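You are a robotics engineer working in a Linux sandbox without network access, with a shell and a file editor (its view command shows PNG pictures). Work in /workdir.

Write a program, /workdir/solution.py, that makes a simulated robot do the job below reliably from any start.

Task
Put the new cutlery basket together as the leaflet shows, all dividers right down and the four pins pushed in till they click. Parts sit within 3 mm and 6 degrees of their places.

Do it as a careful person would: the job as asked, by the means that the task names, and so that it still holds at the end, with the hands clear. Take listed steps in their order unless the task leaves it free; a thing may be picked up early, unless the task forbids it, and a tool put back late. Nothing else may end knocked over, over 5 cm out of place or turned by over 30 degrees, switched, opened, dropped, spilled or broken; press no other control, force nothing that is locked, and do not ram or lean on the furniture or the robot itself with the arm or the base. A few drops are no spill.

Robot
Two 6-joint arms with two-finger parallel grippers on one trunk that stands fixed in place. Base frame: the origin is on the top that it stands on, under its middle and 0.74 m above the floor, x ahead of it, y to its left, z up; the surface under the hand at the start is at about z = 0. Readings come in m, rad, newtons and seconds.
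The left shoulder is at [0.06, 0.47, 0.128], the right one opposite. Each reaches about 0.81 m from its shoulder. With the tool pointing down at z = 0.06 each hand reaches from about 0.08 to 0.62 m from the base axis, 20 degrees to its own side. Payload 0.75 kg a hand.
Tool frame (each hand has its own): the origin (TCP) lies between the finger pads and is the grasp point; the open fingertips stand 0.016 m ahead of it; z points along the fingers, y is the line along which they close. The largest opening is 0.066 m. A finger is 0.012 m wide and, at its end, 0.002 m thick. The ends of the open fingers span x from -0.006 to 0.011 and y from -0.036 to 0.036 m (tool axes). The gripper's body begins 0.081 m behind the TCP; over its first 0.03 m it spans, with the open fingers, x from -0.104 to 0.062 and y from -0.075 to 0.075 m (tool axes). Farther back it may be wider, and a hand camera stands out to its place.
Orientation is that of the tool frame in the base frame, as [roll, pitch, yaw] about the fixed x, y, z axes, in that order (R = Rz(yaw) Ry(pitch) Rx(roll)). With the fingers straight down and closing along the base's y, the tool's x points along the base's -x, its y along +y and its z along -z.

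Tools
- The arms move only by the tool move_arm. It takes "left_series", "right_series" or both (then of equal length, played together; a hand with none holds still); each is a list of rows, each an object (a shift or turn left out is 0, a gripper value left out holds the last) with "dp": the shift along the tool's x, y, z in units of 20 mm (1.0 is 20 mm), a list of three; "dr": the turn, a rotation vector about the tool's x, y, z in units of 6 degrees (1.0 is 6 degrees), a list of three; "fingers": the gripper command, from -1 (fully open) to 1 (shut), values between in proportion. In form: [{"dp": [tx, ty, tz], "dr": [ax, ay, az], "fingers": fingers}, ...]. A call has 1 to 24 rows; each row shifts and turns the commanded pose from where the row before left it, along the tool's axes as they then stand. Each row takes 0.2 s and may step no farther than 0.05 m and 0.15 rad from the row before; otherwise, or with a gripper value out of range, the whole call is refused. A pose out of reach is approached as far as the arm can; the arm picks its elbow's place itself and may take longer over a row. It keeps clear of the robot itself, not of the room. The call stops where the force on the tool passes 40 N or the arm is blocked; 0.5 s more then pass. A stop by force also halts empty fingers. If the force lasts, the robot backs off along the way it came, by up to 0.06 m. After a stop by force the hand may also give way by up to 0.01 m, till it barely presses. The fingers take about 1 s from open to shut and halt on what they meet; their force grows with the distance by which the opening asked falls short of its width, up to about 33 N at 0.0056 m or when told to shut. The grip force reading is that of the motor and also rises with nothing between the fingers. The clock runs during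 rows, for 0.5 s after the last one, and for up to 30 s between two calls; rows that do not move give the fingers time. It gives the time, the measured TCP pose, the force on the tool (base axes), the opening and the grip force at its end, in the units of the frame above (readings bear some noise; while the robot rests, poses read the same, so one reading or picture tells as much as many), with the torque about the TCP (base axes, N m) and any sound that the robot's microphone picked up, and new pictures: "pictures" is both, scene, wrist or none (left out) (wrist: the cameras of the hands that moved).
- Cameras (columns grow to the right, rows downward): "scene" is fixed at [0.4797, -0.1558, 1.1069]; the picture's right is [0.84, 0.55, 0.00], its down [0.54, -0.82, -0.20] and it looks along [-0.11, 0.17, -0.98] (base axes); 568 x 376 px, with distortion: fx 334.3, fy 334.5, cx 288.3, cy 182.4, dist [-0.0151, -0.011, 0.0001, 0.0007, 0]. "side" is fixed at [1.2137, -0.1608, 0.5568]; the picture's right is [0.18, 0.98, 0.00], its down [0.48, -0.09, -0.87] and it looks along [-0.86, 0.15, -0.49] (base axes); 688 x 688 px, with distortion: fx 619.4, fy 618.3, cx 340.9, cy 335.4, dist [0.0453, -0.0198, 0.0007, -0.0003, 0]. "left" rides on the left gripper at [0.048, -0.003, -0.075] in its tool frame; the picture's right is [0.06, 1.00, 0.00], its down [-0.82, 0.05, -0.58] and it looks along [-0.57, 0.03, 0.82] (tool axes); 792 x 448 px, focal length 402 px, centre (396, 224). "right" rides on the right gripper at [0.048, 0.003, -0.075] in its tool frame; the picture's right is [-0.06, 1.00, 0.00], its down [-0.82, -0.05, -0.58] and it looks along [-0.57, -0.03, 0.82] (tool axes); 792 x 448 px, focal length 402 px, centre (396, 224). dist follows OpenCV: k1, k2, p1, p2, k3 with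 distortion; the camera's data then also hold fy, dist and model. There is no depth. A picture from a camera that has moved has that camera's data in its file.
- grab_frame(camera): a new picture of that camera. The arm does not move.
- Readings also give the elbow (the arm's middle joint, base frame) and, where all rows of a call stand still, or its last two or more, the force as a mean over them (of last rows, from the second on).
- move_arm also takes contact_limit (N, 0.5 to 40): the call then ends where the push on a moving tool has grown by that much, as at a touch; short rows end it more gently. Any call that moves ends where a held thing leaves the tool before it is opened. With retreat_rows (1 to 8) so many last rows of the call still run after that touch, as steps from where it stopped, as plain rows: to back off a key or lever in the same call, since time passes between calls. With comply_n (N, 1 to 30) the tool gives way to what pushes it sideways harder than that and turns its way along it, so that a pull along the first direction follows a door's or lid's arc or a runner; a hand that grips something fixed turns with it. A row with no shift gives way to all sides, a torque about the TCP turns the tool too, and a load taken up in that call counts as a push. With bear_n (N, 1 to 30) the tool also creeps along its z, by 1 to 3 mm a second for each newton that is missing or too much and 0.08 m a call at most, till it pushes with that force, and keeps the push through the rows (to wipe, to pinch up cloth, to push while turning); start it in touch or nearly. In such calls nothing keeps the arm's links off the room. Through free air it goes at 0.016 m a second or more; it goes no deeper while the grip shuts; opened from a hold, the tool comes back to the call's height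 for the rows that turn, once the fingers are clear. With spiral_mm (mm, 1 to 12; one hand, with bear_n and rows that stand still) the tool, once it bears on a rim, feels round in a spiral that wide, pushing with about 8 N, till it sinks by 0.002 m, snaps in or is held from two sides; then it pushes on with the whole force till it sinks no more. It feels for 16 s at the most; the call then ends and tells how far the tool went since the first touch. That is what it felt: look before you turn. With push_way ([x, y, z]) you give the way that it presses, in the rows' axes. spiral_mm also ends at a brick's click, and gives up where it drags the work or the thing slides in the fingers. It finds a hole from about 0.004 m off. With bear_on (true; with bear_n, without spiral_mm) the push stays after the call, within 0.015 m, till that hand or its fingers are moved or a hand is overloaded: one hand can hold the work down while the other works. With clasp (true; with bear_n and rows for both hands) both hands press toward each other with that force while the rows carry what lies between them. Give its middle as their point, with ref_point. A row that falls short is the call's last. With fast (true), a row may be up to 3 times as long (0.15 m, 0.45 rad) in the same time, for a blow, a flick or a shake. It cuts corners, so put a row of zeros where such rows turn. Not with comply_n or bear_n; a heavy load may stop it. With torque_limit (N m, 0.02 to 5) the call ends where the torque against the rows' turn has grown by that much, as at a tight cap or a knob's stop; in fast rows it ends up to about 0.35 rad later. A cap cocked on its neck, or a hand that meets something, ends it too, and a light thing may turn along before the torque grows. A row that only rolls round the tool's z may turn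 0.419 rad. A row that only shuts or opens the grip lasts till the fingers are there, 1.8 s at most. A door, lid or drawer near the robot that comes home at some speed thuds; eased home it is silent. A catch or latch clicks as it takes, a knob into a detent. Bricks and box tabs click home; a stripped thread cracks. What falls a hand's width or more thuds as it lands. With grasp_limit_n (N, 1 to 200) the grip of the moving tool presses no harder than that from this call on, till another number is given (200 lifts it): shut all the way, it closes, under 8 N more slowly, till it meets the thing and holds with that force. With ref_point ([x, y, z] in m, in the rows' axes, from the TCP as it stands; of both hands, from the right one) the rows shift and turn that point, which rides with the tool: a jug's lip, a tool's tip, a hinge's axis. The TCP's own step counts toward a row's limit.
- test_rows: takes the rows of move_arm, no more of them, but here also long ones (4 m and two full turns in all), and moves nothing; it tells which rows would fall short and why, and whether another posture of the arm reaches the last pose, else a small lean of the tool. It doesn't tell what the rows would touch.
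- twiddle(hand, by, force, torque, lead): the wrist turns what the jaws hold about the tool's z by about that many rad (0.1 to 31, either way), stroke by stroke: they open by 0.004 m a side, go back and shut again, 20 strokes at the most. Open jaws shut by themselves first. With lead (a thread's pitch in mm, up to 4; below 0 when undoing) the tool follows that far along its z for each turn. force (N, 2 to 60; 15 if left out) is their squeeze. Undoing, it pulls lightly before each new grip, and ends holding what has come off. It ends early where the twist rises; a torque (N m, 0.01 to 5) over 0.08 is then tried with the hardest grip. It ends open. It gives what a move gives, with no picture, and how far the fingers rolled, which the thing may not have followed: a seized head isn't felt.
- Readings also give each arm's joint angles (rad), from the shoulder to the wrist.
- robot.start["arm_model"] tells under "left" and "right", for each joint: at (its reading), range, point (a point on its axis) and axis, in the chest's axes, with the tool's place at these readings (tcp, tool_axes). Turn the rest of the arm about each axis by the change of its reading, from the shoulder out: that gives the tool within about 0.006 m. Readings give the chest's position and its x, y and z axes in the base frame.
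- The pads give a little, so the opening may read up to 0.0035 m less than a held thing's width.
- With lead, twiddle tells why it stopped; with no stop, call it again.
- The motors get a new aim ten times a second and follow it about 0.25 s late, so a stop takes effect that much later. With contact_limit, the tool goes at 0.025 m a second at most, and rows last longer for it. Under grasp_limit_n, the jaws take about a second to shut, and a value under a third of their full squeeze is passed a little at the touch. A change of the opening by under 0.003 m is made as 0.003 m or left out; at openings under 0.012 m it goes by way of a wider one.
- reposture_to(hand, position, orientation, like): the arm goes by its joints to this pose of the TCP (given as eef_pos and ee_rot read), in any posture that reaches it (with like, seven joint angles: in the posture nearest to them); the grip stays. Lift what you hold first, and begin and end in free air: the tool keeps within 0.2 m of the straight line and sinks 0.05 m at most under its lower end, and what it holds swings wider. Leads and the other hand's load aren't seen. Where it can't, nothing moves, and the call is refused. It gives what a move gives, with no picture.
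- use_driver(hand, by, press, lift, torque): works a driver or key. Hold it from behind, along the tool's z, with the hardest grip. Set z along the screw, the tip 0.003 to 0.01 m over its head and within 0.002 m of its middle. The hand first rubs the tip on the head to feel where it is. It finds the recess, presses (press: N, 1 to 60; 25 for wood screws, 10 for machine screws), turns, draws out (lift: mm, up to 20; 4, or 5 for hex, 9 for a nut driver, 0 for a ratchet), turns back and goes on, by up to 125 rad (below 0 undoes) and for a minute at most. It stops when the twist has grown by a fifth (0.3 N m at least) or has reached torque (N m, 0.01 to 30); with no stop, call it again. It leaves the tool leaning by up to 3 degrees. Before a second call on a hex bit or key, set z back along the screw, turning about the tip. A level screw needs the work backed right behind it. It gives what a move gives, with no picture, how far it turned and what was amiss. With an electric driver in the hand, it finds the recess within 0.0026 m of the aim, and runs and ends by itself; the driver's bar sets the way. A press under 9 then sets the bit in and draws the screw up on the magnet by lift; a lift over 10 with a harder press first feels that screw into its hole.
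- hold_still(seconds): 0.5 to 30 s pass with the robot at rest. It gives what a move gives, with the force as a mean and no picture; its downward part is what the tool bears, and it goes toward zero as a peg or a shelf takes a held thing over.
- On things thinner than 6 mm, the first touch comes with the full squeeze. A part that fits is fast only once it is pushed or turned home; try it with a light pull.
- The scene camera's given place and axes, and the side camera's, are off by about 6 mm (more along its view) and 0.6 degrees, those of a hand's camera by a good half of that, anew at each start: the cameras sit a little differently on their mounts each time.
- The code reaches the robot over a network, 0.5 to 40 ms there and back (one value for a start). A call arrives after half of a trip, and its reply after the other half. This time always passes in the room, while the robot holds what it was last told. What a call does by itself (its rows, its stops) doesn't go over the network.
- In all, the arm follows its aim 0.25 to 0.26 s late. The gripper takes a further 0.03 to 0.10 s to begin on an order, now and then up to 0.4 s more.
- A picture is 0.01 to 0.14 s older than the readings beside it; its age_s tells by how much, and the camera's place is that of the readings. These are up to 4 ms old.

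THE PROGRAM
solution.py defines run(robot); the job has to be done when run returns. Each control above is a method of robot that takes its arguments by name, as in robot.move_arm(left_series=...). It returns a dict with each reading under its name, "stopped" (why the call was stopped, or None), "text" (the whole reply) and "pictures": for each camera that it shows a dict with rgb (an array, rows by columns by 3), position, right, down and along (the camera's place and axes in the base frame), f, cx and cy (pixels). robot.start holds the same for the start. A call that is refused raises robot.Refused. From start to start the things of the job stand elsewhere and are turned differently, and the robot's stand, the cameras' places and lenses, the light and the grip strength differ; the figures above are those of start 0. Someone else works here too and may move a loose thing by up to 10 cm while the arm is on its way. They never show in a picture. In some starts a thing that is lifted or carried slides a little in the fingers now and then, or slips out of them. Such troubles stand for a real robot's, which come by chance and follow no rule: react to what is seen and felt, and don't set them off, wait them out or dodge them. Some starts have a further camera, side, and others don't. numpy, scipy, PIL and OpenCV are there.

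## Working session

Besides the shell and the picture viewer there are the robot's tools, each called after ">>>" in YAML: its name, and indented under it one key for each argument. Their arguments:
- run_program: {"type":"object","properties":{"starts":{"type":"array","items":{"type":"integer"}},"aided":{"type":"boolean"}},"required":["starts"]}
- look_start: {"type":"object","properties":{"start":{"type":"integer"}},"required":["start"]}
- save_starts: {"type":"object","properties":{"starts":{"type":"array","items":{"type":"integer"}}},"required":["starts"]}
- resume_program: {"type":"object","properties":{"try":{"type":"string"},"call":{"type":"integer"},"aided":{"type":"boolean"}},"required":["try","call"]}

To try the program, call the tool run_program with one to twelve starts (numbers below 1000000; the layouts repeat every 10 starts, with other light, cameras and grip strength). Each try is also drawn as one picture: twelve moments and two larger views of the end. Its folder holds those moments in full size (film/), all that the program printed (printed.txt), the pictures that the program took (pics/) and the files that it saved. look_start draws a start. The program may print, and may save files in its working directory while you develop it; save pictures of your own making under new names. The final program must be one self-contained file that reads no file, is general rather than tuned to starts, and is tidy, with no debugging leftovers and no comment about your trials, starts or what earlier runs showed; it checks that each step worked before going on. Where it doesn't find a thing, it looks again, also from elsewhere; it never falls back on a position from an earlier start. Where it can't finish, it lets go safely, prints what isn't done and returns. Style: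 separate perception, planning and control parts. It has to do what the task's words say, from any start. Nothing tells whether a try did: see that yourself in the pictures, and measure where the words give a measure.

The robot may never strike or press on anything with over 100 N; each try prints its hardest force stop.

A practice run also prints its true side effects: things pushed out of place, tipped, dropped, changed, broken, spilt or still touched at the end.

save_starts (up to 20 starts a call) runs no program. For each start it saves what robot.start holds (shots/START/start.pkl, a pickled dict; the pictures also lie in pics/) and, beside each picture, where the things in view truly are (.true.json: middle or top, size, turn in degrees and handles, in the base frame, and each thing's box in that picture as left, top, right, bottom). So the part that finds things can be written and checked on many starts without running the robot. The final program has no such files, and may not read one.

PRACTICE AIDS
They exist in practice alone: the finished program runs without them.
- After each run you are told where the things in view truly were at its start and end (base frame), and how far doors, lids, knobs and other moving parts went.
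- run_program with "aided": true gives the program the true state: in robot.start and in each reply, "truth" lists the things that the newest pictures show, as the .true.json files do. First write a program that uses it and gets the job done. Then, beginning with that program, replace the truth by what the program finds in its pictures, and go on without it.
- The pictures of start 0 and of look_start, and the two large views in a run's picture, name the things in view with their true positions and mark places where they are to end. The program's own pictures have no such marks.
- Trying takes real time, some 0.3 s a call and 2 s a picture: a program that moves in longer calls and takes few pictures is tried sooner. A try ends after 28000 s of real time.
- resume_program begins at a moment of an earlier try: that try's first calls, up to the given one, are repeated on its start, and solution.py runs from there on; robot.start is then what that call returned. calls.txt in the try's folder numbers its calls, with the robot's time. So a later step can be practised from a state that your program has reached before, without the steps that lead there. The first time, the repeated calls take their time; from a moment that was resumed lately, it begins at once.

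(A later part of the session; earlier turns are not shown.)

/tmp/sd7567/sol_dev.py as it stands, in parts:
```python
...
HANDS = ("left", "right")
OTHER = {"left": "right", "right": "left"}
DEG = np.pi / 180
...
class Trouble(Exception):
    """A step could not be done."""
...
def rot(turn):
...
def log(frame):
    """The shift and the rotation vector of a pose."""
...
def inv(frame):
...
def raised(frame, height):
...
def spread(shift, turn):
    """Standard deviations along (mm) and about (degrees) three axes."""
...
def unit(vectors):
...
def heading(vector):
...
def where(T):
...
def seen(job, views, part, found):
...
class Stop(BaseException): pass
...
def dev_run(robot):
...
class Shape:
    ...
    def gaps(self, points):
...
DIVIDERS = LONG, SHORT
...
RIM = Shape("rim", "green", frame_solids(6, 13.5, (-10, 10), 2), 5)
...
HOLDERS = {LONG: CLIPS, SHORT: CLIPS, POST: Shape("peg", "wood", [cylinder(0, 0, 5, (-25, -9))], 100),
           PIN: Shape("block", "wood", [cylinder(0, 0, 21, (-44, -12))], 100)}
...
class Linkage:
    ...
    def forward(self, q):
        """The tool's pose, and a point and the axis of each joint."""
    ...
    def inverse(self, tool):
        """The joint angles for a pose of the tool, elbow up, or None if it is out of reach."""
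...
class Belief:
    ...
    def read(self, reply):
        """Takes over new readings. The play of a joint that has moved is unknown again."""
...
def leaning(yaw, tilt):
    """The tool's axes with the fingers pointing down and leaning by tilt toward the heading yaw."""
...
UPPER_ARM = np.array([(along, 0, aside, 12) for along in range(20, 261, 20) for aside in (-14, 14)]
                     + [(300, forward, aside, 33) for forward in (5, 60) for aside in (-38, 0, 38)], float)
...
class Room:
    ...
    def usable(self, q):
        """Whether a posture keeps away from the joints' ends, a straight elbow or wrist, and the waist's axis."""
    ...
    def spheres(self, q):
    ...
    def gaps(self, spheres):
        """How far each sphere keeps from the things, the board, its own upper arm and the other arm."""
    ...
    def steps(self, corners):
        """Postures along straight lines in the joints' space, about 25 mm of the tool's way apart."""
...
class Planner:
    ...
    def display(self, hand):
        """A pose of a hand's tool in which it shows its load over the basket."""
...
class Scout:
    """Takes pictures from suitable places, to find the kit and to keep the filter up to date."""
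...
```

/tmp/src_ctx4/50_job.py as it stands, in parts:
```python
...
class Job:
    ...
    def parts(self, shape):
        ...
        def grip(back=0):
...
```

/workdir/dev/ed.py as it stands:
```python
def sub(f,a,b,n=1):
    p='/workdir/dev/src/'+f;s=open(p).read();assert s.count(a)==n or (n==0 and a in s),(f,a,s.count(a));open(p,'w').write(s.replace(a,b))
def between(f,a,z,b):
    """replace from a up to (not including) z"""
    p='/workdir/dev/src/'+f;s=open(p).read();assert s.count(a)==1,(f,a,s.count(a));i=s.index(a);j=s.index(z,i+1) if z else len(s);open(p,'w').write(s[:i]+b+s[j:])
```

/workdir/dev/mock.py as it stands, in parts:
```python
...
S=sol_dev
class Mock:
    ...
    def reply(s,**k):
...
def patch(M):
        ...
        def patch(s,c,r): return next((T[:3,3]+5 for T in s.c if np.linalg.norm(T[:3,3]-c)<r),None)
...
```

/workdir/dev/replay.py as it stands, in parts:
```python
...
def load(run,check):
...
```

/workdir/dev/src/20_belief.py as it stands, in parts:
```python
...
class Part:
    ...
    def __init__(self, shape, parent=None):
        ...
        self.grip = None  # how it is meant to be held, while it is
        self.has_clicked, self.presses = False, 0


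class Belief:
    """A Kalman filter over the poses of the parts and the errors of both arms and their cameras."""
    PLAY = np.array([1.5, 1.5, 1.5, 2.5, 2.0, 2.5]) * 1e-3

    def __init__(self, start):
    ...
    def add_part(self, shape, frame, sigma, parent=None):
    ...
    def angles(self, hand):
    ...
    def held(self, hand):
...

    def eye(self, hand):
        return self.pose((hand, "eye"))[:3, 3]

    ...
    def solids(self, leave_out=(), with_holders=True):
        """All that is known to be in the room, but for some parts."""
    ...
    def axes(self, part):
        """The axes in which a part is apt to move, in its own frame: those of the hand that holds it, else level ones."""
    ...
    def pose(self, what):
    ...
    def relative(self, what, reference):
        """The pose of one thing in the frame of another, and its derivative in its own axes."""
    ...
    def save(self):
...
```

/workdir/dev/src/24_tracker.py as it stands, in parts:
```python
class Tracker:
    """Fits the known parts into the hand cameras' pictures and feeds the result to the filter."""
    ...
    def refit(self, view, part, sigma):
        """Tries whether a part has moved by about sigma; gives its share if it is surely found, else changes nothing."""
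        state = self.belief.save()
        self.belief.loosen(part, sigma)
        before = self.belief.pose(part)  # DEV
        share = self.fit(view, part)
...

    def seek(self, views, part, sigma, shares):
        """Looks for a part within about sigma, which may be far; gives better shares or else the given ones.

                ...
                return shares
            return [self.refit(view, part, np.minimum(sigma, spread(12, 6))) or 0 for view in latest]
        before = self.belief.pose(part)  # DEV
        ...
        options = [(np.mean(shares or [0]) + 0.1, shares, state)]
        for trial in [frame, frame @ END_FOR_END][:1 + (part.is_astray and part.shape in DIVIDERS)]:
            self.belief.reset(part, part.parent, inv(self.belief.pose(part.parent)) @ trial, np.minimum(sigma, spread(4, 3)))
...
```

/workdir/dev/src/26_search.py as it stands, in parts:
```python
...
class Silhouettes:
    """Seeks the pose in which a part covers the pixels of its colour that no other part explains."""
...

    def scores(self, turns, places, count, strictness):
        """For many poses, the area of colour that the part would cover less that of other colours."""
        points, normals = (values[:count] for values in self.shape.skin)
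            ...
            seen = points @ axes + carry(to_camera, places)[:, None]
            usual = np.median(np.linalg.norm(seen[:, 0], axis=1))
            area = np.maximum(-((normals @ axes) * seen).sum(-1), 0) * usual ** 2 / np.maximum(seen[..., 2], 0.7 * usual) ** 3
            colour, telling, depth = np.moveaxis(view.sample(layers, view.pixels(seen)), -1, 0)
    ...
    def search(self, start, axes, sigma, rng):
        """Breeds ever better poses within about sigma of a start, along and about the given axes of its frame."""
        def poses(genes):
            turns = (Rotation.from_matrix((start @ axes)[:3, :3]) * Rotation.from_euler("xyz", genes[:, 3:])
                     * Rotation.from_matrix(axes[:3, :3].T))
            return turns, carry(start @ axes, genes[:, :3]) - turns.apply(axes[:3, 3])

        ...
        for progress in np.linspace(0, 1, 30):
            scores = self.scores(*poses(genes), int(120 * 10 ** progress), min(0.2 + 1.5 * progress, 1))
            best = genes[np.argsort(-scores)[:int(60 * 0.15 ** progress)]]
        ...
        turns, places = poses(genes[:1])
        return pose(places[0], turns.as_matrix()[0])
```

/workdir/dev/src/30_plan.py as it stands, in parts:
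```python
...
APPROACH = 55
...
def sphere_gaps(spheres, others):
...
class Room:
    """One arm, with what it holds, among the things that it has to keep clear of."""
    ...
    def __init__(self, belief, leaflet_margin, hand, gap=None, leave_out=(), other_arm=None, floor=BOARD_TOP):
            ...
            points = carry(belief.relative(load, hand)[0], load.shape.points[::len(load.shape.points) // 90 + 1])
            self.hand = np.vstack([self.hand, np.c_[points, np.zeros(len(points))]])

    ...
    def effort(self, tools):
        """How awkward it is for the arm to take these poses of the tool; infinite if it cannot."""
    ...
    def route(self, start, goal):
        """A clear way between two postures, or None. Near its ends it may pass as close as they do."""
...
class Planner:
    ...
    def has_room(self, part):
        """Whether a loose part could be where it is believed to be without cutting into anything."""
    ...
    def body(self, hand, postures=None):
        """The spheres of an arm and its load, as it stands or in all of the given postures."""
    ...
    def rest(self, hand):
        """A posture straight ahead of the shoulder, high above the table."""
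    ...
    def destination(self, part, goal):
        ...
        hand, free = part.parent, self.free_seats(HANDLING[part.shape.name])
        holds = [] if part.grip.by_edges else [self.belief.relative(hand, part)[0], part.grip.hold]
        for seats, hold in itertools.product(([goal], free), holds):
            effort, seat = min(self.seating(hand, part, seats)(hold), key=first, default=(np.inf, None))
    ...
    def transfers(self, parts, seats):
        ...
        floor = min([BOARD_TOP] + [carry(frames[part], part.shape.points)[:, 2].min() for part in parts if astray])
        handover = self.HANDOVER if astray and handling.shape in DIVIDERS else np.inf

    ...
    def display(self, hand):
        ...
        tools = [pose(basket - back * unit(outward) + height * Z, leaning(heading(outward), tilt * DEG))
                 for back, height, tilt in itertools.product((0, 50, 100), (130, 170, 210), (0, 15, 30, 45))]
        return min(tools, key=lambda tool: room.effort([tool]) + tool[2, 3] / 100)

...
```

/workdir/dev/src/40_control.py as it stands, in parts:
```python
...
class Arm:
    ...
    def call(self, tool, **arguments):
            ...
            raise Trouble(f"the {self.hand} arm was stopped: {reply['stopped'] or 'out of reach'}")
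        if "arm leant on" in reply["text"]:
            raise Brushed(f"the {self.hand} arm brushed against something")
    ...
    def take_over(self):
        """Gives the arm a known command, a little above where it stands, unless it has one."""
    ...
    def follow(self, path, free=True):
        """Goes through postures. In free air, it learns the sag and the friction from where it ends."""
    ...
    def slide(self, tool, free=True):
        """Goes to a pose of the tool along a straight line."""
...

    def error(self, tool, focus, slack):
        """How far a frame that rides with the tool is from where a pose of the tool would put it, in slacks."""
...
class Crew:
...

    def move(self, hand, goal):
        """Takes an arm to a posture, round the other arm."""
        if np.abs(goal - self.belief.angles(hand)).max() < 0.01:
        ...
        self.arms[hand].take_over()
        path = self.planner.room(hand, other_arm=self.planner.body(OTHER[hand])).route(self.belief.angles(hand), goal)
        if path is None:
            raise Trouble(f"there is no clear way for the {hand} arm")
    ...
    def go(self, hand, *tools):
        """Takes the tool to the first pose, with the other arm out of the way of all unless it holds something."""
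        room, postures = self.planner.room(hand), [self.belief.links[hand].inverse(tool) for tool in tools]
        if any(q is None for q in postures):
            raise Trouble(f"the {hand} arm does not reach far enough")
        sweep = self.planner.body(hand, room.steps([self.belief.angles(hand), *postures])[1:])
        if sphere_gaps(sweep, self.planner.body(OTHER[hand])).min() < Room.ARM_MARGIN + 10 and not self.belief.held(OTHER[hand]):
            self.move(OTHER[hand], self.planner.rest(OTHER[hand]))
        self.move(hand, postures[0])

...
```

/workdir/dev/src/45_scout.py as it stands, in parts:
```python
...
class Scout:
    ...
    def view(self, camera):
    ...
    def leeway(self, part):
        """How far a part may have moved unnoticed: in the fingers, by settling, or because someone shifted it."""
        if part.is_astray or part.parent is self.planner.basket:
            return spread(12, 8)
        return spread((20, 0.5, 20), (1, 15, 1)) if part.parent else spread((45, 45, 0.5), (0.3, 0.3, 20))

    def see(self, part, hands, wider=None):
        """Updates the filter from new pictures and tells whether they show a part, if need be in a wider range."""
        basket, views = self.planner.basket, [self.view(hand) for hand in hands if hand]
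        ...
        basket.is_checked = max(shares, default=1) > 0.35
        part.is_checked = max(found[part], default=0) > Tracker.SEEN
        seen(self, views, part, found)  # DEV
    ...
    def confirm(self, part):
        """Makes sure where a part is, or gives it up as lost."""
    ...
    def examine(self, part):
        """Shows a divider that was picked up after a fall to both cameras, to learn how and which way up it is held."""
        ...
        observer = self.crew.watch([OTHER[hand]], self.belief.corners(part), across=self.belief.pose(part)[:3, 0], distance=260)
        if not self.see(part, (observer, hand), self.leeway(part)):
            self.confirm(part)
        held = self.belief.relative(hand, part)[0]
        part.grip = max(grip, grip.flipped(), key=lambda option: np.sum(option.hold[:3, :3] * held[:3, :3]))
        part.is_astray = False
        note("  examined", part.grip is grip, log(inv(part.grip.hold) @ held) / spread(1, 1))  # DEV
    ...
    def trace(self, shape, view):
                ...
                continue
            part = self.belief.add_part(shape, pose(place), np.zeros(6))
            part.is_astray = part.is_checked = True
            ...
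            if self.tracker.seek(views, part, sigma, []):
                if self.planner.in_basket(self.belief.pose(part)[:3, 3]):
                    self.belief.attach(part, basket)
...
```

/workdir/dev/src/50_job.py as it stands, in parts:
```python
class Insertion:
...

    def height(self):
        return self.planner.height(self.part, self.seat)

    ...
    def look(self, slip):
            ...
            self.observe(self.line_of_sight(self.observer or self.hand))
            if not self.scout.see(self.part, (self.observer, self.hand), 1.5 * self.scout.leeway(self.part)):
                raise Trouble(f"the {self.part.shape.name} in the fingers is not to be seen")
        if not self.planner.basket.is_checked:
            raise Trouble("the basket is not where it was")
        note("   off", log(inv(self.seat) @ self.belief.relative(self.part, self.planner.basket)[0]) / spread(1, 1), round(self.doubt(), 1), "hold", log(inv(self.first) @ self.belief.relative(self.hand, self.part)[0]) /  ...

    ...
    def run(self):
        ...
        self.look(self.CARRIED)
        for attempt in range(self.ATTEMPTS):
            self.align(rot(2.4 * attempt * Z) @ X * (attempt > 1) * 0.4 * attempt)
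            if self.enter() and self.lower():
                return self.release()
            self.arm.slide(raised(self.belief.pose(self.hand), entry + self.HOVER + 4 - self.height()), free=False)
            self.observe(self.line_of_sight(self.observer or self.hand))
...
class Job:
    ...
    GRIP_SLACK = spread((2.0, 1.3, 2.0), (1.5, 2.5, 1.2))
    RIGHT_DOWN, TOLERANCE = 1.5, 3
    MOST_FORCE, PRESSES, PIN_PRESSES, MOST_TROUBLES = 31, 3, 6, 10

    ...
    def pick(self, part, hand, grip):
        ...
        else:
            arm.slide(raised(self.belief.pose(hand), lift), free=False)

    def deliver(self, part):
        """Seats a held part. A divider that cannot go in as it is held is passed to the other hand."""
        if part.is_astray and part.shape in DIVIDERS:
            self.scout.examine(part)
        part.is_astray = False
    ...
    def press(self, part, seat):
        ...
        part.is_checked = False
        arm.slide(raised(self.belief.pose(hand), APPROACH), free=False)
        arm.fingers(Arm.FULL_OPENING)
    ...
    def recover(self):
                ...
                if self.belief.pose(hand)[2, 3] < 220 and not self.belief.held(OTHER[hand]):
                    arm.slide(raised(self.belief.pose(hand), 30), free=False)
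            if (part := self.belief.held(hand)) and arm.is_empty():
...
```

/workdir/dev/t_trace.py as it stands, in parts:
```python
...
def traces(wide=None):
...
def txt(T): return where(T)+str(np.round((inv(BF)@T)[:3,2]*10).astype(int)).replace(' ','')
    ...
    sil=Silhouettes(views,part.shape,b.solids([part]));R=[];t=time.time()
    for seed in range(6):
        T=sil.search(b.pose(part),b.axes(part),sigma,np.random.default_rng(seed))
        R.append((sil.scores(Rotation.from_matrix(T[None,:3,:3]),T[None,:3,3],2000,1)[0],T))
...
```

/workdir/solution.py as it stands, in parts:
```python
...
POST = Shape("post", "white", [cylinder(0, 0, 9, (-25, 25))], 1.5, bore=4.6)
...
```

```bash
cd /workdir/dev; python3 - <<'E'
from ed import *
# search: score + bounded genes
sub('26_search.py','''        """Breeds ever better poses within about sigma of a start, along and about the given axes of its frame."""
''','''        """Breeds ever better poses within about sigma of a start, along and about the given axes of its frame.

        Gives the best score and its pose.
        """
''')
sub('26_search.py','''            scores = self.scores(*poses(genes), int(120''','''            genes = np.clip(genes, -3 * sigma, 3 * sigma)
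            scores = self.scores(*poses(genes), int(120''')
sub('26_search.py','''        return pose(places[0], turns.as_matrix()[0])''','''        return scores.max(), pose(places[0], turns.as_matrix()[0])''')
sub('26_search.py','''            usual = np.median(np.linalg.norm(seen[:, 0], axis=1))
''','''            usual = np.linalg.norm(middle - view.frame[:3, 3])
''')
sub('26_search.py','''    def scores(self, turns, places, count, strictness):
        """For many poses, the area of colour that the part would cover less that of other colours."""''','''    def scores(self, turns, places, middle, count, strictness):
        """For many poses near a middle, the area of colour that the part would cover there less that of other colours."""''')
sub('26_search.py','''self.scores(*poses(genes), int(120''','''self.scores(*poses(genes), start[:3, 3], int(120''')
between('24_tracker.py','''            return [self.refit(view, part, np.minimum''','''        state = self.belief.save()
        options''','''            return [share for view in latest if (share := self.refit(view, part, np.minimum(sigma, spread(12, 6))))] or shares
        before = self.belief.pose(part)  # DEV
        silhouettes = Silhouettes(views, part.shape, self.belief.solids([part]))
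        _, frame = max((silhouettes.search(self.belief.pose(part), self.belief.axes(part), sigma, self.rng)
                        for _ in range(2)), key=first)
''')
between('45_scout.py','''            part = self.belief.add_part(shape, pose(place), np.zeros(6))''','''                if self.planner.in_basket''','''            wide = spread((reach / 2 + 10, reach / 2 + 10, 30), (20, 20, 180) if shape is RIM else (180, 15, 180))
            starts = 12 * [(pose(place), wide)] + [
                (frame, spread(8, 8)) for holder, frame in self.belief.empty_holders
                if holder.shape is HOLDERS.get(shape) and np.linalg.norm(frame[:3, 3] - place) < 2 * reach]
            silhouettes = Silhouettes(views, shape, self.belief.solids())
            _, frame = max((silhouettes.search(start, np.eye(4), sigma, self.tracker.rng) for start, sigma in starts), key=first)
            part = self.belief.add_part(shape, frame, np.zeros(6))
            part.is_astray = part.is_checked = True
            if self.tracker.seek(views, part, spread(4, 3), []):
''')
sub('45_scout.py','''    def see(self, part, hands, wider=None):
        """Updates the filter from new pictures and tells whether they show a part, if need be in a wider range."""''','''    def see(self, part, hands, wider=None, in_doubt=False):
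        """Updates the filter from new pictures and tells whether they show a part, if need be in a wider range.

        in_doubt: the answer where the pictures cannot tell.
        """''')
sub('45_scout.py','''max(found[part], default=0) > Tracker.SEEN''','''max(found[part]) > Tracker.SEEN if found[part] else in_doubt''')
sub('50_job.py','''1.5 * self.scout.leeway(self.part)):''','''1.5 * self.scout.leeway(self.part), in_doubt=True):''')
# brushing, backing off
sub('40_control.py','''        if "arm leant on" in reply["text"]:''','''        if any(f"{self.hand} {link} leant on" in reply["text"] for link in ("upper arm", "forearm")):''')
sub('40_control.py','''    def error(self, tool, focus, slack):''','''    def rise(self, height):
        """Raises the tool straight up or, where the arm is too short for that, by a nod of the shoulder."""
        self.take_over()
        q, tool = self.belief.angles(self.hand), raised(self.belief.pose(self.hand), height)
        if self.link.inverse(tool) is None:
            self.follow([q - np.eye(6)[1] * height / np.linalg.norm(tool[:3, 3] - self.link.shoulder)], free=False)
        else:
            self.slide(tool, free=False)

    def error(self, tool, focus, slack):''')
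sub('50_job.py','''                    arm.slide(raised(self.belief.pose(hand), 30), free=False)''','''                    arm.rise(30)''')
sub('50_job.py','''            self.arm.slide(raised(self.belief.pose(self.hand), entry + self.HOVER + 4 - self.height()), free=False)''','''            self.arm.rise(entry + self.HOVER + 4 - self.height())''')
sub('50_job.py','''        arm.slide(raised(self.belief.pose(hand), APPROACH), free=False)''','''        arm.rise(APPROACH)''')
sub('50_job.py','''            arm.slide(raised(self.belief.pose(hand), lift), free=False)
''','''            arm.rise(lift)
            if part.may_swing:
                arm.rise(self.FREE_OF_CLIPS)
''')
sub('50_job.py','''    RIGHT_DOWN, TOLERANCE = 1.5, 3
''','''    RIGHT_DOWN, TOLERANCE, FREE_OF_CLIPS = 1.5, 3, 80
''')
sub('50_job.py','''        if part.is_astray and part.shape in DIVIDERS:
            self.scout.examine(part)''','''        if part.may_swing:
            self.scout.examine(part)''')
sub('20_belief.py','''        self.has_clicked, self.presses = False, 0
''','''        self.has_clicked, self.presses = False, 0

    @property
    def may_swing(self):
        """A fallen divider may be caught at one end and swing round in the fingers as it is lifted."""
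        return self.is_astray and self.shape in DIVIDERS
''')
sub('30_plan.py','''            self.hand = np.vstack([self.hand, np.c_[points''','''            if load.may_swing:
                points = np.vstack([points @ rot(angle * DEG * Y) for angle in (-35, 0, 35)])
            self.hand = np.vstack([self.hand, np.c_[points''')
sub('30_plan.py','''(130, 170, 210), (0, 15''','''range(130, 300, 40), (0, 15''')
sub('30_plan.py','''self.HANDOVER if astray and handling.shape in DIVIDERS else np.inf''','''self.HANDOVER if parts[0].may_swing else np.inf''')
sub('24_tracker.py','''[:1 + (part.is_astray and part.shape in DIVIDERS)]''','''[:1 + part.may_swing]''')
# holds that have shifted far
sub('20_belief.py','''    def eye(self, hand):''','''    def has_shifted(self, part):
        """Whether a part sits in the fingers clearly otherwise than it was meant to."""
        return (np.abs(log(inv(part.grip.hold) @ self.relative(part.parent, part)[0])) > spread(10, 7)).any()

    def eye(self, hand):''')
sub('30_plan.py','''        holds = [] if part.grip.by_edges else [self.belief.relative(hand, part)[0], part.grip.hold]
        for seats, hold in itertools.product(([goal], free), holds):''','''        holds = [self.belief.relative(hand, part)[0], part.grip.hold][:2 - self.belief.has_shifted(part)]
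        for seats, hold in itertools.product(([goal], free), [] if part.grip.by_edges else holds):''')
sub('50_job.py','''        if not self.planner.basket.is_checked:
            raise Trouble("the basket is not where it was")
''','''        if not self.planner.basket.is_checked:
            raise Trouble("the basket is not where it was")
''')
sub('50_job.py','''        for attempt in range(self.ATTEMPTS):
''','''        for attempt in range(self.ATTEMPTS):
            if self.belief.has_shifted(self.part) and not self.has_room():
                raise Trouble(f"a {self.part.shape.name} has shifted too far in the fingers")
''')
sub('50_job.py','''    def height(self):
        return self.planner''','''    def has_room(self):
        room = self.planner.room(self.hand, leave_out=[self.part])
        return room.effort([self.tool(self.handling.short), self.tool(self.handling.entry + self.HOVER)]) < np.inf

    def height(self):
        return self.planner''')
sub('40_control.py','''        if sphere_gaps(sweep, self.planner.body(OTHER[hand])).min() < Room.ARM_MARGIN + 10 and not self.belief.held(OTHER[hand]):
            self.move(OTHER[hand], self.planner.rest(OTHER[hand]))
        self.move(hand, postures[0])''','''        if not self.belief.held(other) and (
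                sphere_gaps(sweep, self.planner.body(other)).min() < Room.ARM_MARGIN + 10 or not self.route(hand, postures[0])):
            self.move(other, self.planner.rest(other))
        self.move(hand, postures[0])''')
sub('40_control.py','''        room, postures = self.planner.room(hand), [self.belief.links[hand].inverse(tool) for tool in tools]
''','''        room, other = self.planner.room(hand), OTHER[hand]
        postures = [self.belief.links[hand].inverse(tool) for tool in tools]
''')
sub('40_control.py','''    def move(self, hand, goal):
        """Takes an arm to a posture, round the other arm."""''','''    def route(self, hand, goal):
        return self.planner.room(hand, other_arm=self.planner.body(OTHER[hand])).route(self.belief.angles(hand), goal)

    def move(self, hand, goal):
        """Takes an arm to a posture, round the other arm."""''')
sub('40_control.py','''        path = self.planner.room(hand, other_arm=self.planner.body(OTHER[hand])).route(self.belief.angles(hand), goal)
''','''        path = self.route(hand, goal)
''')
E
grep -h -o "the [a-z]* [a-z ]* leant on[a-z ]*" ../runs/0*/notes.txt | sort | uniq -c
sed -i 's/T=sil.search(b.pose(part),b.axes(part),sigma,np.random.default_rng(seed))/s,T=sil.search(b.pose(part),b.axes(part),sigma,np.random.default_rng(seed))/; s/R.append((sil.scores.*/R.append((s,T))/; s/range(6)/range(12)/' t_trace.py; python3 t_trace.py & python3 t_seek.py 2 | head -n 5; wait
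```

```text
      9 the right forearm leant on something
     25 the right upper arm leant on something
103@9 long  15s [1.0, 1.0, 1.0, 1.0, 1.0, 1.0, 1.0, 0.97, 0.97, 0.96, 0.96, 0.96] (-9,-26,34|-0)[0-8-6] (-9,-26,34|-0)[0-8-6] (-8,-26,34|162)[086]
104@8 short 14s [1.0, 1.0, 1.0, 1.0, 1.0, 1.0, 1.0, 1.0, 1.0, 1.0, 1.0, 1.0] (-245,-35,30|70)[1000] (-246,-35,30|70)[1000] (-246,-35,30|69)[1000]
110@236 short 14s [1.0, 1.0, 0.88, 0.87, 0.87, 0.85, 0.82, 0.81, 0.81, 0.67, 0.67, 0.43] (-362,-24,40|-89)[0010] (-362,-24,40|-90)[0010] (-376,-29,38|49)[70-7]
113@509 rim 17s [1.0, 1.0, 1.0, 1.0, 1.0, 1.0, 0.99, 0.99, 0.99, 0.98, 0.95, 0.95] (285,-31,23|91)[0010] (285,-31,23|91)[0010] (285,-31,22|-88)[0010]
113@542 rim 18s [1.0, 1.0, 1.0, 1.0, 1.0, 1.0, 1.0, 1.0, 1.0, 1.0, 0.99, 0.99] (283,-30,22|92)[0010] (283,-30,22|92)[0010] (283,-29,22|92)[0010]
113@85 long  16s [1.0, 0.96, 0.9, 0.85, 0.84, 0.83, 0.83, 0.83, 0.83, 0.83, 0.7, 0.69] (-195,-24,40|4)[00-10] (-199,-22,33|4)[00-10] (-193,-43,45|-96)[-1010]
113@119 long  15s [1.0, 1.0, 1.0, 1.0, 1.0, 1.0, 1.0, 1.0, 0.98, 0.98, 0.98, 0.98] (-198,-24,37|-0)[00-10] (-198,-24,37|0)[00-10] (-198,-24,38|-91)[0010]
ok 36 of 39 | 105: [(19, 0.9), (15, 0.9), (13, 0.9), (13, 0.8), (10, 0.8), (8, 0.7)] 122s
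105 339 [33.69 -0.17 -0.68] [] [0.91 0.94] [-12.02  -5.4    3.1 ]
```

```bash
cd /workdir/dev; cat > /tmp/t.py <<'E'
import sys;sys.path.insert(0,'/workdir/dev')
from t_trace import *
for name,b,part,views,sigma,shares in traces(True):
    if part.shape is RIM: continue
    sil=Silhouettes(views,part.shape,b.solids([part]));R=[];t=time.time();sigma[3]=6*DEG
    for roll in range(0,181,15):
        s,T=sil.search(b.pose(part)@pose(turn=roll*DEG*X),pose(turn=-roll*DEG*X),sigma,np.random.default_rng(roll+int(sys.argv[1])))
        R.append((s,T))
    m=max(R,key=first)
    print(name,[round(float(s/m[0]*100)) for s,_ in R],round(m[0]*1e3),txt(m[1]))
E
python3 /tmp/t.py 0 & python3 /tmp/t.py 1; wait
```

```text
103@9 [51, 80, 93, 96, 93, 85, 77, 94, 100, 94, 97, 85, 56] 739 (-9,-26,34|-0)[0-8-6]
104@8 [57, 63, 65, 65, 90, 100, 100, 100, 87, 74, 62, 61, 60] 1008 (-245,-35,30|69)[1000]
110@236 [100, 100, 58, 57, 49, 48, 40, 44, 42, 51, 67, 85, 83] 184 (-362,-24,40|-90)[0010]
113@85 [100, 72, 61, 70, 64, 47, 52, 42, 47, 51, 78, 91, 89] 322 (-199,-25,34|-89)[0110]
113@119 [98, 98, 80, 62, 62, 63, 64, 66, 51, 52, 88, 100, 100] 532 (-198,-24,37|-1)[00-10]
103@9 [50, 80, 93, 93, 96, 85, 78, 94, 100, 100, 94, 83, 55] 739 (-9,-26,34|-0)[0-8-6]
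104@8 [58, 63, 65, 66, 90, 100, 100, 100, 87, 61, 62, 62, 59] 1008 (-245,-35,30|70)[1000]
110@236 [91, 100, 63, 68, 66, 48, 39, 33, 47, 46, 61, 87, 89] 180 (-361,-24,41|-89)[-1010]
113@85 [100, 99, 65, 70, 57, 52, 54, 42, 46, 49, 76, 91, 91] 325 (-199,-23,37|-90)[0010]
113@119 [98, 99, 80, 61, 63, 58, 57, 68, 57, 70, 89, 100, 100] 531 (-198,-24,37|-1)[00-10]
```

```bash
cd /workdir/dev; python3 - <<'E'
from ed import *
between('45_scout.py','''            wide = spread((reach / 2''','''            part = self.belief.add_part(shape, frame, np.zeros(6))''','''            frame = Silhouettes(views, shape, self.belief.solids()).search_anyhow(place, reach / 2 + 10, self.tracker.rng)
''')
s=open('src/26_search.py').read().rstrip('\n')
s+='''

    def search_anyhow(self, place, reach, rng):
        """The best pose of a part that stands, leans or lies near a place; one search for each way of leaning."""
        rolls = np.arange(-20, 21, 10) if self.shape is RIM else np.arange(-10, 191, 10)
        sigma = spread((reach, reach, 30), (5, 15, 180))
        return max((self.search(pose(place, roll * X), pose(turn=-roll * X), sigma, rng) for roll in rolls * DEG), key=first)[1]
'''
open('src/26_search.py','w').write(s)
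sub('45_scout.py','''        if not self.see(part, (observer, hand), self.leeway(part)):
            self.confirm(part)
''','''        if not self.see(part, (observer, hand), self.leeway(part)):
            self.confirm(part)
        if not self.planner.basket.is_checked:
            raise Trouble("the basket is not where it was")
''')
sub('45_scout.py','''        if part.is_astray or part.parent is self.planner.basket:
            return spread(12, 8)
        return spread((20, 0.5, 20), (1, 15, 1)) if part.parent else''','''        if part.may_swing and part.parent in HANDS:
            return spread((20, 6, 20), (6, 20, 6))
        if part.is_astray or part.parent is self.planner.basket:
            return spread(12, 8)
        return spread((20, 0.5, 20), (1, 15, 1)) if part.parent else''')
E
cat mock.py | head -70; (LOUD= python3 mock.py 0 drop=7 2>&1 | tail -n 4 | cut -c1-200) & (LOUD= python3 mock.py 6 drop=2 roll=50 2>&1 | tail -n 4 | cut -c1-200); wait
```

```text
"""kinematic mock to exercise the job's logic: python3 mock.py START [fault...]"""
import os;os.environ['REPLAY']='1';os.environ.setdefault('LOUD','')
from lib import *
S=sol_dev
class Mock:
    class Refused(Exception): pass
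    def __init__(s,n,faults):
        s.start=pickle.load(open(f'/workdir/shots/{n}/start.pkl','rb'));s.f=faults;s.n=0
        s.links={h:Linkage(s.start,h) for h in HANDS};s.cmd={h:read_tool(s.start,h) for h in HANDS};s.T=dict(s.cmd);s.gap={h:66. for h in HANDS}
        b=Belief(s.start);known(b);s.things=[[p.shape,b.pose(p),None] for p in b.parts]+[[BASKET,BF,None]];s.heard=None;s.picks=0
    def pose(s,t): return t[1] if t[2] is None else s.T[t[2]]@t[1]
    def reply(s,**k):
        r=dict(stopped=None,text='',pictures={},heard=s.heard);s.heard=None
        for h in HANDS: r.update({h+'_eef_pos':s.T[h][:3,3]/1e3,h+'_ee_rot':Rotation.from_matrix(s.T[h][:3,:3]).as_euler('xyz'),h+'_finger_gap':s.gap[h]/1e3,h+'_force':[0,0,0]})
        r.update(k);return r
    def settle(s,h):
        L=s.links[h];q=L.inverse(s.cmd[h]);q0=L.inverse(s.T[h]);q=q+Arm.SAG*L.weight_torques(q);band=np.array([4,12,8,3.5,4.5,4.5])*1e-3
        s.T[h]=L.forward(np.clip(q0,q-band,q+band))[0]
        if s.gap[h]==0:
            tip=carry(s.T[h],16*Z)
            for t in s.things:
                if t[0] is PIN and np.hypot(*(t[1][:2,3]-tip[:2]))<12 and t[1][2,3]>94 and tip[2]<t[1][2,3]+44:
                    t[1][2,3]=max(94,tip[2]-44)
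                    if t[1][2,3]==94: s.heard='snap'
    def reposture_to(s,hand,position,orientation,like):
        s.cmd[hand]=pose(1e3*np.array(position),Rotation.from_euler('xyz',orientation).as_matrix());s.settle(hand);return s.reply()
    def move_arm(s,**k):
        (h,rows),=[(n[:-7],r) for n,r in k.items()];s.n+=1
        assert 1<=len(rows)<=24
        if s.n in s.f.get('stop',()): s.cmd[h]=s.T[h];return s.reply(stopped='force')
        for r in rows:
            if 'fingers' in r:
                g=(1-r['fingers'])*33;s.gap[h]=g
                for t in s.things[:-1]:
                    if g>0 and t[2]==h:
                        t[1],t[2]=s.pose(t),None
                        if t[1][2,2]<-.8 and t[0] is POST: t[1]=t[1]@END_FOR_END
                        if t[0] is PIN and t[1][2,3]>141: t[1][2,3]=140
                        if t[0] is not PIN: t[1][2,3]=max(t[1][2,3],{RIM:116,POST:87}.get(t[0],42)) if abs(t[1][2,3]-{RIM:116,POST:87}.get(t[0],42))<4 else t[1][2,3]
                    elif g==0 and Solids([(Part(t[0]),s.pose(t))]).distances(carry(s.T[h],block([-5,0,5],np.arange(-30,31,2)*(t[0] in DIVIDERS),[0,10,15]))).min()<3:
                        t[1],t[2]=inv(s.T[h])@s.pose(t),h;s.gap[h]=HANDLING[t[0].name].grips[0].width-1;s.picks+=1;s.was=s.pose(t);s.since=s.n
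                        if t[0] in DIVIDERS:
                            if abs(t[1][1,1])<.7: s.gap[h]=50*abs(t[1][1,2])
                            else:
                                R=Rotation.align_vectors([np.sign(t[1][1,1])*Y],[t[1][:3,1]])[0].as_matrix();t[1][:3,:3]=R@t[1][:3,:3];t[1][1,3]=0
                        break
            else:
                assert np.linalg.norm(r['dp'])<=2.5 and np.linalg.norm(r.get('dr',[0]))*6*DEG<=.15
                s.cmd[h]=s.cmd[h]@pose(20*np.array(r['dp']),6*DEG*np.array(r.get('dr',[0,0,0])));s.settle(h)
        for t in s.things:
            if t[2]==h and s.picks in s.f.get('slip',()) and s.n==s.since+1: t[1],t[2]=raised(s.was,0)@pose((0,0,0)),None;s.gap[h]=0.;s.picks+=100
            if t[2]==h and s.picks in s.f.get('drop',()) and s.n==s.since+1:
                s.f['drop']=[k for k in s.f['drop'] if k!=s.picks];s.gap[h]=0.
                t[1],t[2]=Bp(*s.f.get('at',(200,-150))[:2],12)@pose(turn=s.f.get('yaw',[0])[0]*DEG*Z)@(pose(9*Z,90*DEG*Y) if t[0] is POST else pose(7.2*Z,85*DEG*Y) if t[0] is PIN else pose((s.f['at'][2]-12)*Z,s.f.get('roll',[90])[0]*DEG*X)),None
        if s.gap[h]==0 and s.n==getattr(s,"since",-9)+1: s.cmd[h]=s.T[h];s.picks%=100;s.f['slip']=[k for k in s.f.get('slip',()) if k!=s.picks];return s.reply(stopped='lost')
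        if s.picks>100: s.picks-=100;s.f['slip']=[k for k in s.f['slip'] if k!=s.picks]
        if s.n in s.f.get('move',()): s.things[7][1]=pose((0,-70,0))@s.things[7][1] if False else Bp(215,-170,37)
        return s.reply()
    def grab_frame(s,camera): return s.reply(pictures={camera:s.start['pictures'][camera]})
def patch(M):
    def match(b,part):
        c=[(np.linalg.norm(M.pose(t)[:3,3]-b.pose(part)[:3,3]),k) for k,t in enumerate(M.things) if t[0] is part.shape];d,k=min(c)
        dot=M.pose(M.things[k])[:3,2]@b.pose(part)[:3,2]
        if d>25 or (abs(dot) if part.shape is POST else dot)<.8: return None
        T=M.pose(M.things[k]);return min((T@F@pose(turn=a*DEG*Z) for F in ([np.eye(4),END_FOR_END] if part.shape is POST else [np.eye(4)]) for a in (range(0,360,2) if part.shape.is_round else (0,180))),key=lambda U:np.linalg.norm((U-b.pose(part))[:3,:3]))
    def fit(s,view,part,start=None):
        b=s.belief
        if not view.shows(carry(b.relative(part,(view.hand,'eye'))[0],part.shape.points[::3])).sum()>4: return None
        T=match(b,part)
        if T is None: return .1
    t[1],t[2]=Bp(*s.f.get('at',(200,-150))[:2],12)@pose(turn=s.f.get('yaw',[0])[0]*DEG*Z)@(pose(9*Z,90*DEG*Y) if t[0] is POST else pose(7.2*Z,85*DEG*Y) if t[0] is PIN else pose((s.f['at'][2]-12)*Z,s.f
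                                                                                                                                                                                  ~~~^^^^^^
KeyError: 'at'
 40
    t[1],t[2]=Bp(*s.f.get('at',(200,-150))[:2],12)@pose(turn=s.f.get('yaw',[0])[0]*DEG*Z)@(pose(9*Z,90*DEG*Y) if t[0] is POST else pose(7.2*Z,85*DEG*Y) if t[0] is PIN else pose((s.f['at'][2]-12)*Z,s.f
                                                                                                                                                                                  ~~~^^^^^^
KeyError: 'at'
 129
```

```bash
cd /workdir/dev; sed -n 70,120p mock.py | cut -c1-260; (LOUD= python3 mock.py 0 drop=7 at=-250,-30,30 yaw=70 2>&1 | tail -n 4 | cut -c1-200) & (LOUD= python3 mock.py 6 drop=2 at=-230,-20,33 yaw=90 roll=50 2>&1 | tail -n 4 | cut -c1-200); wait
```

```text
        if T is None: return .1
        b.constrain(part,(view.hand,'eye'),inv(M.T[view.hand]@b.mount[view.hand])@T,spread(.3,.2));return .9
    S.Tracker.fit=fit
    def lock(s,view,basket):
        b=s.belief;b.constrain(basket,None,match(b,basket),spread(.1,.01));basket.is_checked=True;return True
    S.Tracker.lock_on=lock
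    S.find_standing=lambda shape,view,*a:[M.pose(t).copy() for t in M.things if t[0] is shape and t[2] is None and t[1][2,2]>.8 and (view.hand or shape is not POST)]
    S.find_lying_posts=lambda view,c:[M.pose(t).copy() for t in M.things if t[0] is POST and t[2] is None and abs(t[1][2,2])<.5 and np.linalg.norm(t[1][:2,3]-c[:2])<200]
    class Sil:
        def __init__(s,views,shape,others):
            s.c=[M.pose(t) for t in M.things if t[0] is shape];k=[m for m,o in zip(others.middles,others.owner) if others.owners[o].shape is shape]
            s.c=[T for T in s.c if not k or cdist(carry(T,shape.solids[:1,:3]),k).min()>8]
        def patch(s,c,r): return next((T[:3,3]+5 for T in s.c if np.linalg.norm(T[:3,3]-c)<r),None)
        def search(s,start,axes,sigma,rng):
            c=[T@F for T in s.c for F in (np.eye(4),pose(turn=np.pi*Z)) if np.linalg.norm(T[:3,3]-start[:3,3])<2.5*sigma[:3].max()]
            return min(c,key=lambda T:np.linalg.norm(T-start),default=start)
    S.Silhouettes=Sil
if __name__=='__main__':
    F={a.split('=')[0]:[int(x) for x in a.split('=')[1].split(',')] for a in sys.argv[2:] if '=' in a}
    M=Mock(int(sys.argv[1]),F);patch(M);job=dev_run(M)
    os.makedirs('/workdir/runs/999_mock',exist_ok=True);open('/workdir/runs/999_mock/notes.txt','w').write('\n'.join(S.NOTES));print(S.NOTES[-1][-900:],M.n)
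    frame = Silhouettes(views, shape, self.belief.solids()).search_anyhow(place, reach / 2 + 10, self.tracker.rng)
            ^^^^^^^^^^^^^^^^^^^^^^^^^^^^^^^^^^^^^^^^^^^^^^^^^^^^^^^^^^^^^
AttributeError: 'Sil' object has no attribute 'search_anyhow'
 50
    frame = Silhouettes(views, shape, self.belief.solids()).search_anyhow(place, reach / 2 + 10, self.tracker.rng)
            ^^^^^^^^^^^^^^^^^^^^^^^^^^^^^^^^^^^^^^^^^^^^^^^^^^^^^^^^^^^^^
AttributeError: 'Sil' object has no attribute 'search_anyhow'
 141
```

```bash
cd /workdir/dev; python3 - <<'E'
s=open('mock.py').read()
s=s.replace("            return min(c,key=lambda T:np.linalg.norm(T-start),default=start)\n","            return 1,min(c,key=lambda T:np.linalg.norm(T-start),default=start)\n        def search_anyhow(s,place,reach,rng): return s.search(pose(place),None,np.full(6,reach),rng)[1]\n")
open('mock.py','w').write(s)
E
(LOUD= python3 mock.py 0 drop=7 at=-250,-30,30 yaw=70 2>&1 | tail -n 4 | cut -c1-200) & (LOUD= python3 mock.py 6 drop=2 at=-230,-20,33 yaw=90 roll=50 2>&1 | tail -n 4 | cut -c1-200); wait
```

```text
Trouble: the right arm was stopped: lost.
The basket is put together; all four pins clicked.
603   move right 22 (-307,293,358|-21) 412
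Trouble: there is no clear way for the right arm.
Trouble: there is no clear way for the right arm.
Not in place: 3 x long divider, 3 x short divider, 4 x post, 1 x rim, 4 x pin.
116   move right 15 (-307,293,358|-21) 89
```

```bash
cd /workdir; grep -v "settle\|see \|CHECK" runs/999_mock/notes.txt | cut -c1-160 | tail -n 3;  LOUD=1 python3 dev/mock.py 6 drop=2 at=-230,-20,33 yaw=90 roll=50 2>&1 | grep -v "settle\|see \|CHECK\|^Trouble" | awk '$1>=45' | head -n 40 | cut -c1-150
```

```text
99   move right 12 (-224,0,123|34)
115   move right 19 (-85,205,358|-15)
116   move right 15 (-307,293,358|-21)
45    lowered -0.7 [0, 0, 0]
50   seated [ 0.02  0.01 -0.    0.   -0.01 -0.  ]
50 long divider left (0,0,42|-0) -> [  0.  -51.5] tilt 10 False
50   move right 38 (-307,293,358|-21)
52   move left 26 (30,0,115|16)
60   gripped 3.0 [ 0.05 -0.06  0.05  0.02  0.01 -0.01]
61 TROUBLE the left arm was stopped: lost 
63   move left 17 (283,-71,358|23)
64   move left 20 (358,-372,358|-21)
68  patch None (-230,-27,38|-135)
68   watch right 1.5
68   move right 15 (-122,149,275|-33)
70   watch right 1.9
70   move right 25 (-356,104,169|-20)
73   watch left 2.4
73   move left 28 (24,-89,215|62)
76    seek long divider [ 0. -0.  0. -0.  0.  0.] [] [9. 9.]
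76    seek long divider [  0.   0.   0. 180.  -0.  -0.] [] [1. 1.]
76  traced (-230,-20,33|-84) [76.6  -0.   64.28]
76 long divider right (-230,-20,33|-84) -> [ 0.  51.5] tilt 35 (4, 40, array([-20.,   0.,  19.,   0., 180.,   0.]))
76   move right 23 (-192,-0,98|34)
79    seek long divider [-0. -0.  0.  0. -0. -0.] [9.] [9.]
79    seek long divider [  -0.    0.   -0. -180.    0.    0.] [9.] [1.]
85   gripped 3.0 [ 0.01  0.   -0.   -0.    0.   -0.  ]
87   move left 28 (358,-372,358|-21)
89 TROUBLE there is no clear way for the right arm 
91 TROUBLE there is no clear way for the right arm 
92 TROUBLE there is no clear way for the right arm 
93 TROUBLE there is no clear way for the right arm 
94 TROUBLE there is no clear way for the right arm 
95 TROUBLE there is no clear way for the right arm 
96 TROUBLE there is no clear way for the right arm 
97 TROUBLE there is no clear way for the right arm 
98 TROUBLE there is no clear way for the right arm 
99   move right 12 (-224,0,123|34)
115   move right 19 (-85,205,358|-15)
116   move right 15 (-307,293,358|-21)
Not in place: 3 x long divider, 3 x short divider, 4 x post, 1 x rim, 4 x pin.
116   move right 15 (-307,293,358|-21) 89
```

```bash
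cd /workdir/dev; cat > /tmp/t.py <<'E'
import sys;sys.path.insert(0,'/workdir/dev')
from mock import *
M=Mock(6,dict(drop=[2],at=[-230,-20,33],yaw=[90],roll=[50]));patch(M)
def ex(sc,part):
    P=sc.planner;hand=part.parent;room=P.room(hand);basket=sc.belief.pose(P.basket)[:3,3];outward=(basket-room.link.shoulder)*(1,1,0)
    print('now',where(sc.belief.pose(hand)),room.gaps(room.spheres(sc.belief.angles(hand))).min())
    for back in (0,50,100):
      for h in range(130,300,40):
        r=[]
        for tilt in (0,15,30,45):
            T=pose(basket-back*unit(outward)+h*Z,leaning(heading(outward),tilt*DEG));q=room.link.inverse(T)
            r.append('-' if not room.usable(q) else '%.0f@%d'%(room.gaps(room.spheres(q)).min(),room.gaps(room.spheres(q)).argmin()))
        print(back,h,r)
    raise S.Stop()
S.Scout.examine=ex
dev_run(M)
E
LOUD= python3 /tmp/t.py | tail -n 16
```

```text
now (-224,0,193|34) 33.79519159782974
0 130 ['0@127', '2@96', '8@287', '-']
0 170 ['0@127', '22@124', '28@126', '40@214']
0 210 ['27@126', '43@126', '66@126', '67@191']
0 250 ['-', '68@29', '105@294', '99@206']
0 290 ['-', '54@31', '104@29', '123@34']
50 130 ['-2@274', '7@299', '0@188', '-']
50 170 ['16@274', '8@272', '11@295', '5@206']
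50 210 ['56@287', '42@287', '48@299', '44@206']
50 250 ['65@29', '81@287', '83@272', '84@206']
50 290 ['-', '102@29', '120@287', '123@37']
100 130 ['2@126', '-0@276', '2@274', '-']
100 170 ['31@206', '20@269', '2@274', '3@299']
100 210 ['51@206', '49@206', '33@287', '38@272']
100 250 ['70@206', '69@206', '73@287', '68@125']
100 290 ['90@206', '88@206', '93@125', '88@125']
```

```bash
cd /workdir/dev; cat > /tmp/t.py <<'E'
import sys;sys.path.insert(0,'/workdir/dev')
from mock import *
M=Mock(6,dict(drop=[2],at=[-230,-20,33],yaw=[90],roll=[50]));patch(M)
def ex(sc,part):
    P=sc.planner;hand=part.parent;room=P.room(hand);T=P.display(hand);q0=sc.belief.angles(hand);q=room.link.inverse(T)
    print(where(T),q0,q,len(room.spheres(q)))
    for s in room.steps([q0,q])[::3]:
        g=room.gaps(room.spheres(s));print(where(room.link.forward(s)[0]),'%.0f@%d'%(g.min(),g.argmin()),'%.0f'%g[:len(UPPER_ARM)].min(),end='; ')
    print(room.route(q0,q) is not None)
    raise S.Stop()
S.Scout.examine=ex
dev_run(M)
E
LOUD= python3 /tmp/t.py | tail -n 3
```

```text
Trouble: the left arm was stopped: lost.
(-9,49,142|-14) [ 0.76  0.54  1.03 -0.61  1.56 -0.03] [ 0.97  0.21  1.61 -0.    1.06 -0.  ] 337
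(-224,0,193|34) 34@108 45; (-178,0,177|32) 12@126 56; (-130,6,164|28) 4@95 68; (-83,18,153|24) 1@108 81; (-37,36,146|-18) 1@299 95; False
```

```bash
cd /workdir/dev; python3 - <<'E'
from ed import *
sub('30_plan.py','''key=lambda tool: room.effort([tool]) + tool[2, 3] / 100)''','''key=lambda tool: room.effort([tool, raised(tool, -15), raised(tool, -30)]) + tool[2, 3] / 100)''')
E
(LOUD= python3 mock.py 0 drop=7 at=-250,-30,30 yaw=70 2>&1 | tail -n 4 | cut -c1-200) & (LOUD= python3 mock.py 6 drop=2 at=-230,-20,33 yaw=90 roll=50 2>&1 | tail -n 4 | cut -c1-200); wait; cat x_res.py; grep CHECKPOINT ../runs/020_start105/notes.txt | awk '$1<70 {printf $3" "}'; echo; grep CHECKPOINT ../runs/020_start110/notes.txt | awk '$1>200 && $1<240 {printf $3" "}'; grep CHECKPOINT ../runs/020_start116/notes.txt | awk '$1>280 && $1<320 {printf $3" "}'
```

```text
Trouble: the left arm was stopped: lost.
The basket is put together; all four pins clicked.
574   move right 20 (-307,293,358|-21) 379
Trouble: the right arm was stopped: lost.
The basket is put together; all four pins clicked.
603   move right 22 (-307,293,358|-21) 412
RESUME=[("017_start103",78),("017_start104",219)]
STOP=lambda job,h: h.shape is POST or (h.shape is SHORT and RESUME[0].endswith("103"))
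0 15 52 63 
208 228 236 290 309 314 
```

```bash
cd /workdir; grep -c "search_anyhow" dev/src/26_search.py dev/src/45_scout.py; grep -c "raised(tool, -30)" dev/src/30_plan.py; cat > dev/x_res.py <<'E'
RESUME=[("020_start105",52),("020_start110",228),("020_start116",290)]
def STOP(job,h):
    n=RESUME[0][-3:]
    return {"105":h.shape is POST,"110":h.shape is POST,"116":h.shape is RIM}[n]
E
python3 dev/build.py dev/x_res.py; python3 -c "import ast;ast.parse(open('/workdir/solution.py').read())"; cp -r dev/src dev/old/src_021; ls runs | tail -n 2
```

```text
dev/src/26_search.py:1
dev/src/45_scout.py:1
1
020_start118
999_mock
```

>>> resume_program:
  try: "020_start110"
  call: 228

```text
start 110: the program ran to its end; ended at 344 s after 0 calls; force stops 0; side effects: none; picture: runs/021_start110/film.png
truly, at the start (base frame, m): long divider middle [0.506, -0.159, 0.037], turned -135.0 degrees; long divider middle [0.535, -0.189, 0.037], turned -135.0 degrees; long divider middle [0.565, -0.219, 0.037], turned -135.0 degrees; short divider middle [0.595, -0.248, 0.037], turned -135.0 degrees; short divider middle [0.624, -0.278, 0.037], turned -135.0 degrees; short divider middle [0.654, -0.308, 0.037], turned -135.0 degrees; basket rim middle [0.161, 0.186, 0.022], turned -135.0 degrees; corner post middle [0.221, 0.193, 0.037], turned 135.0 degrees; corner post middle [0.154, 0.126, 0.037], turned 135.0 degrees; corner post middle [0.167, 0.246, 0.037], turned 135.0 degrees; corner post middle [0.1, 0.179, 0.037], turned 135.0 degrees; locking pin middle [0.53, 0.007, 0.056], turned 135.0 degrees; locking pin middle [0.488, 0.049, 0.056], turned 135.0 degrees; locking pin middle [0.445, 0.092, 0.056], turned 135.0 degrees; locking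 pin middle [0.403, 0.134, 0.056], turned 135.0 degrees; basket bottom middle [0.35, -0.046, 0.042], turned 135.0 degrees
truly, at the end (base frame, m): long divider middle [0.387, -0.011, 0.042], turned -45.0 degrees; long divider middle [0.351, -0.047, 0.042], turned -45.0 degrees; long divider middle [0.314, -0.083, 0.042], turned -45.0 degrees; short divider middle [0.304, 0.0, 0.042], turned -135.0 degrees; short divider middle [0.623, -0.281, 0.037], turned -135.0 degrees; short divider middle [0.654, -0.308, 0.037], turned -135.0 degrees; basket rim middle [0.161, 0.186, 0.022], turned -135.0 degrees; corner post middle [0.221, 0.193, 0.037], turned 135.0 degrees; corner post middle [0.154, 0.126, 0.037], turned 135.0 degrees; corner post middle [0.167, 0.246, 0.037], turned 135.0 degrees; corner post middle [0.1, 0.179, 0.037], turned 135.0 degrees; locking pin middle [0.53, 0.007, 0.056], turned 135.0 degrees; locking pin middle [0.488, 0.049, 0.056], turned 135.0 degrees; locking pin middle [0.446, 0.092, 0.056], turned 135.0 degrees; locking pin middle [0.403, 0.134, 0.056], turned 135.0 degrees; cutlery basket leaflet middle [0.167, -0.284, 0.133], turned 149.0 degrees
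E, key=miss)
                          ~~~^^^^^^^^^^^^^^^^^^
  File "solution.py", line 147, in miss
    return sum(np.linalg.norm(np.subtract(s[h + "_eef_pos"], start[h + "_eef_pos"])) for h in HANDS) + abs(s["t"] - start["t"]) / 1e3
           ~~~^^^^^^^^^^^^^^^^^^^^^^^^^^^^^^^^^^^^^^^^^^^^^^^^^^^^^^^^^^^^^^^^^^^^^^^^^^^^^^^^^^^^^^
  File "solution.py", line 147, in <genexpr>
    return sum(np.linalg.norm(np.subtract(s[h + "_eef_pos"], start[h + "_eef_pos"])) for h in HANDS) + abs(s["t"] - start["t"]) / 1e3
                                          ~^^^^^^^^^^^^^^^^
KeyError: 'left_eef_pos'
 
0 calls 0 pictures 441 s
```

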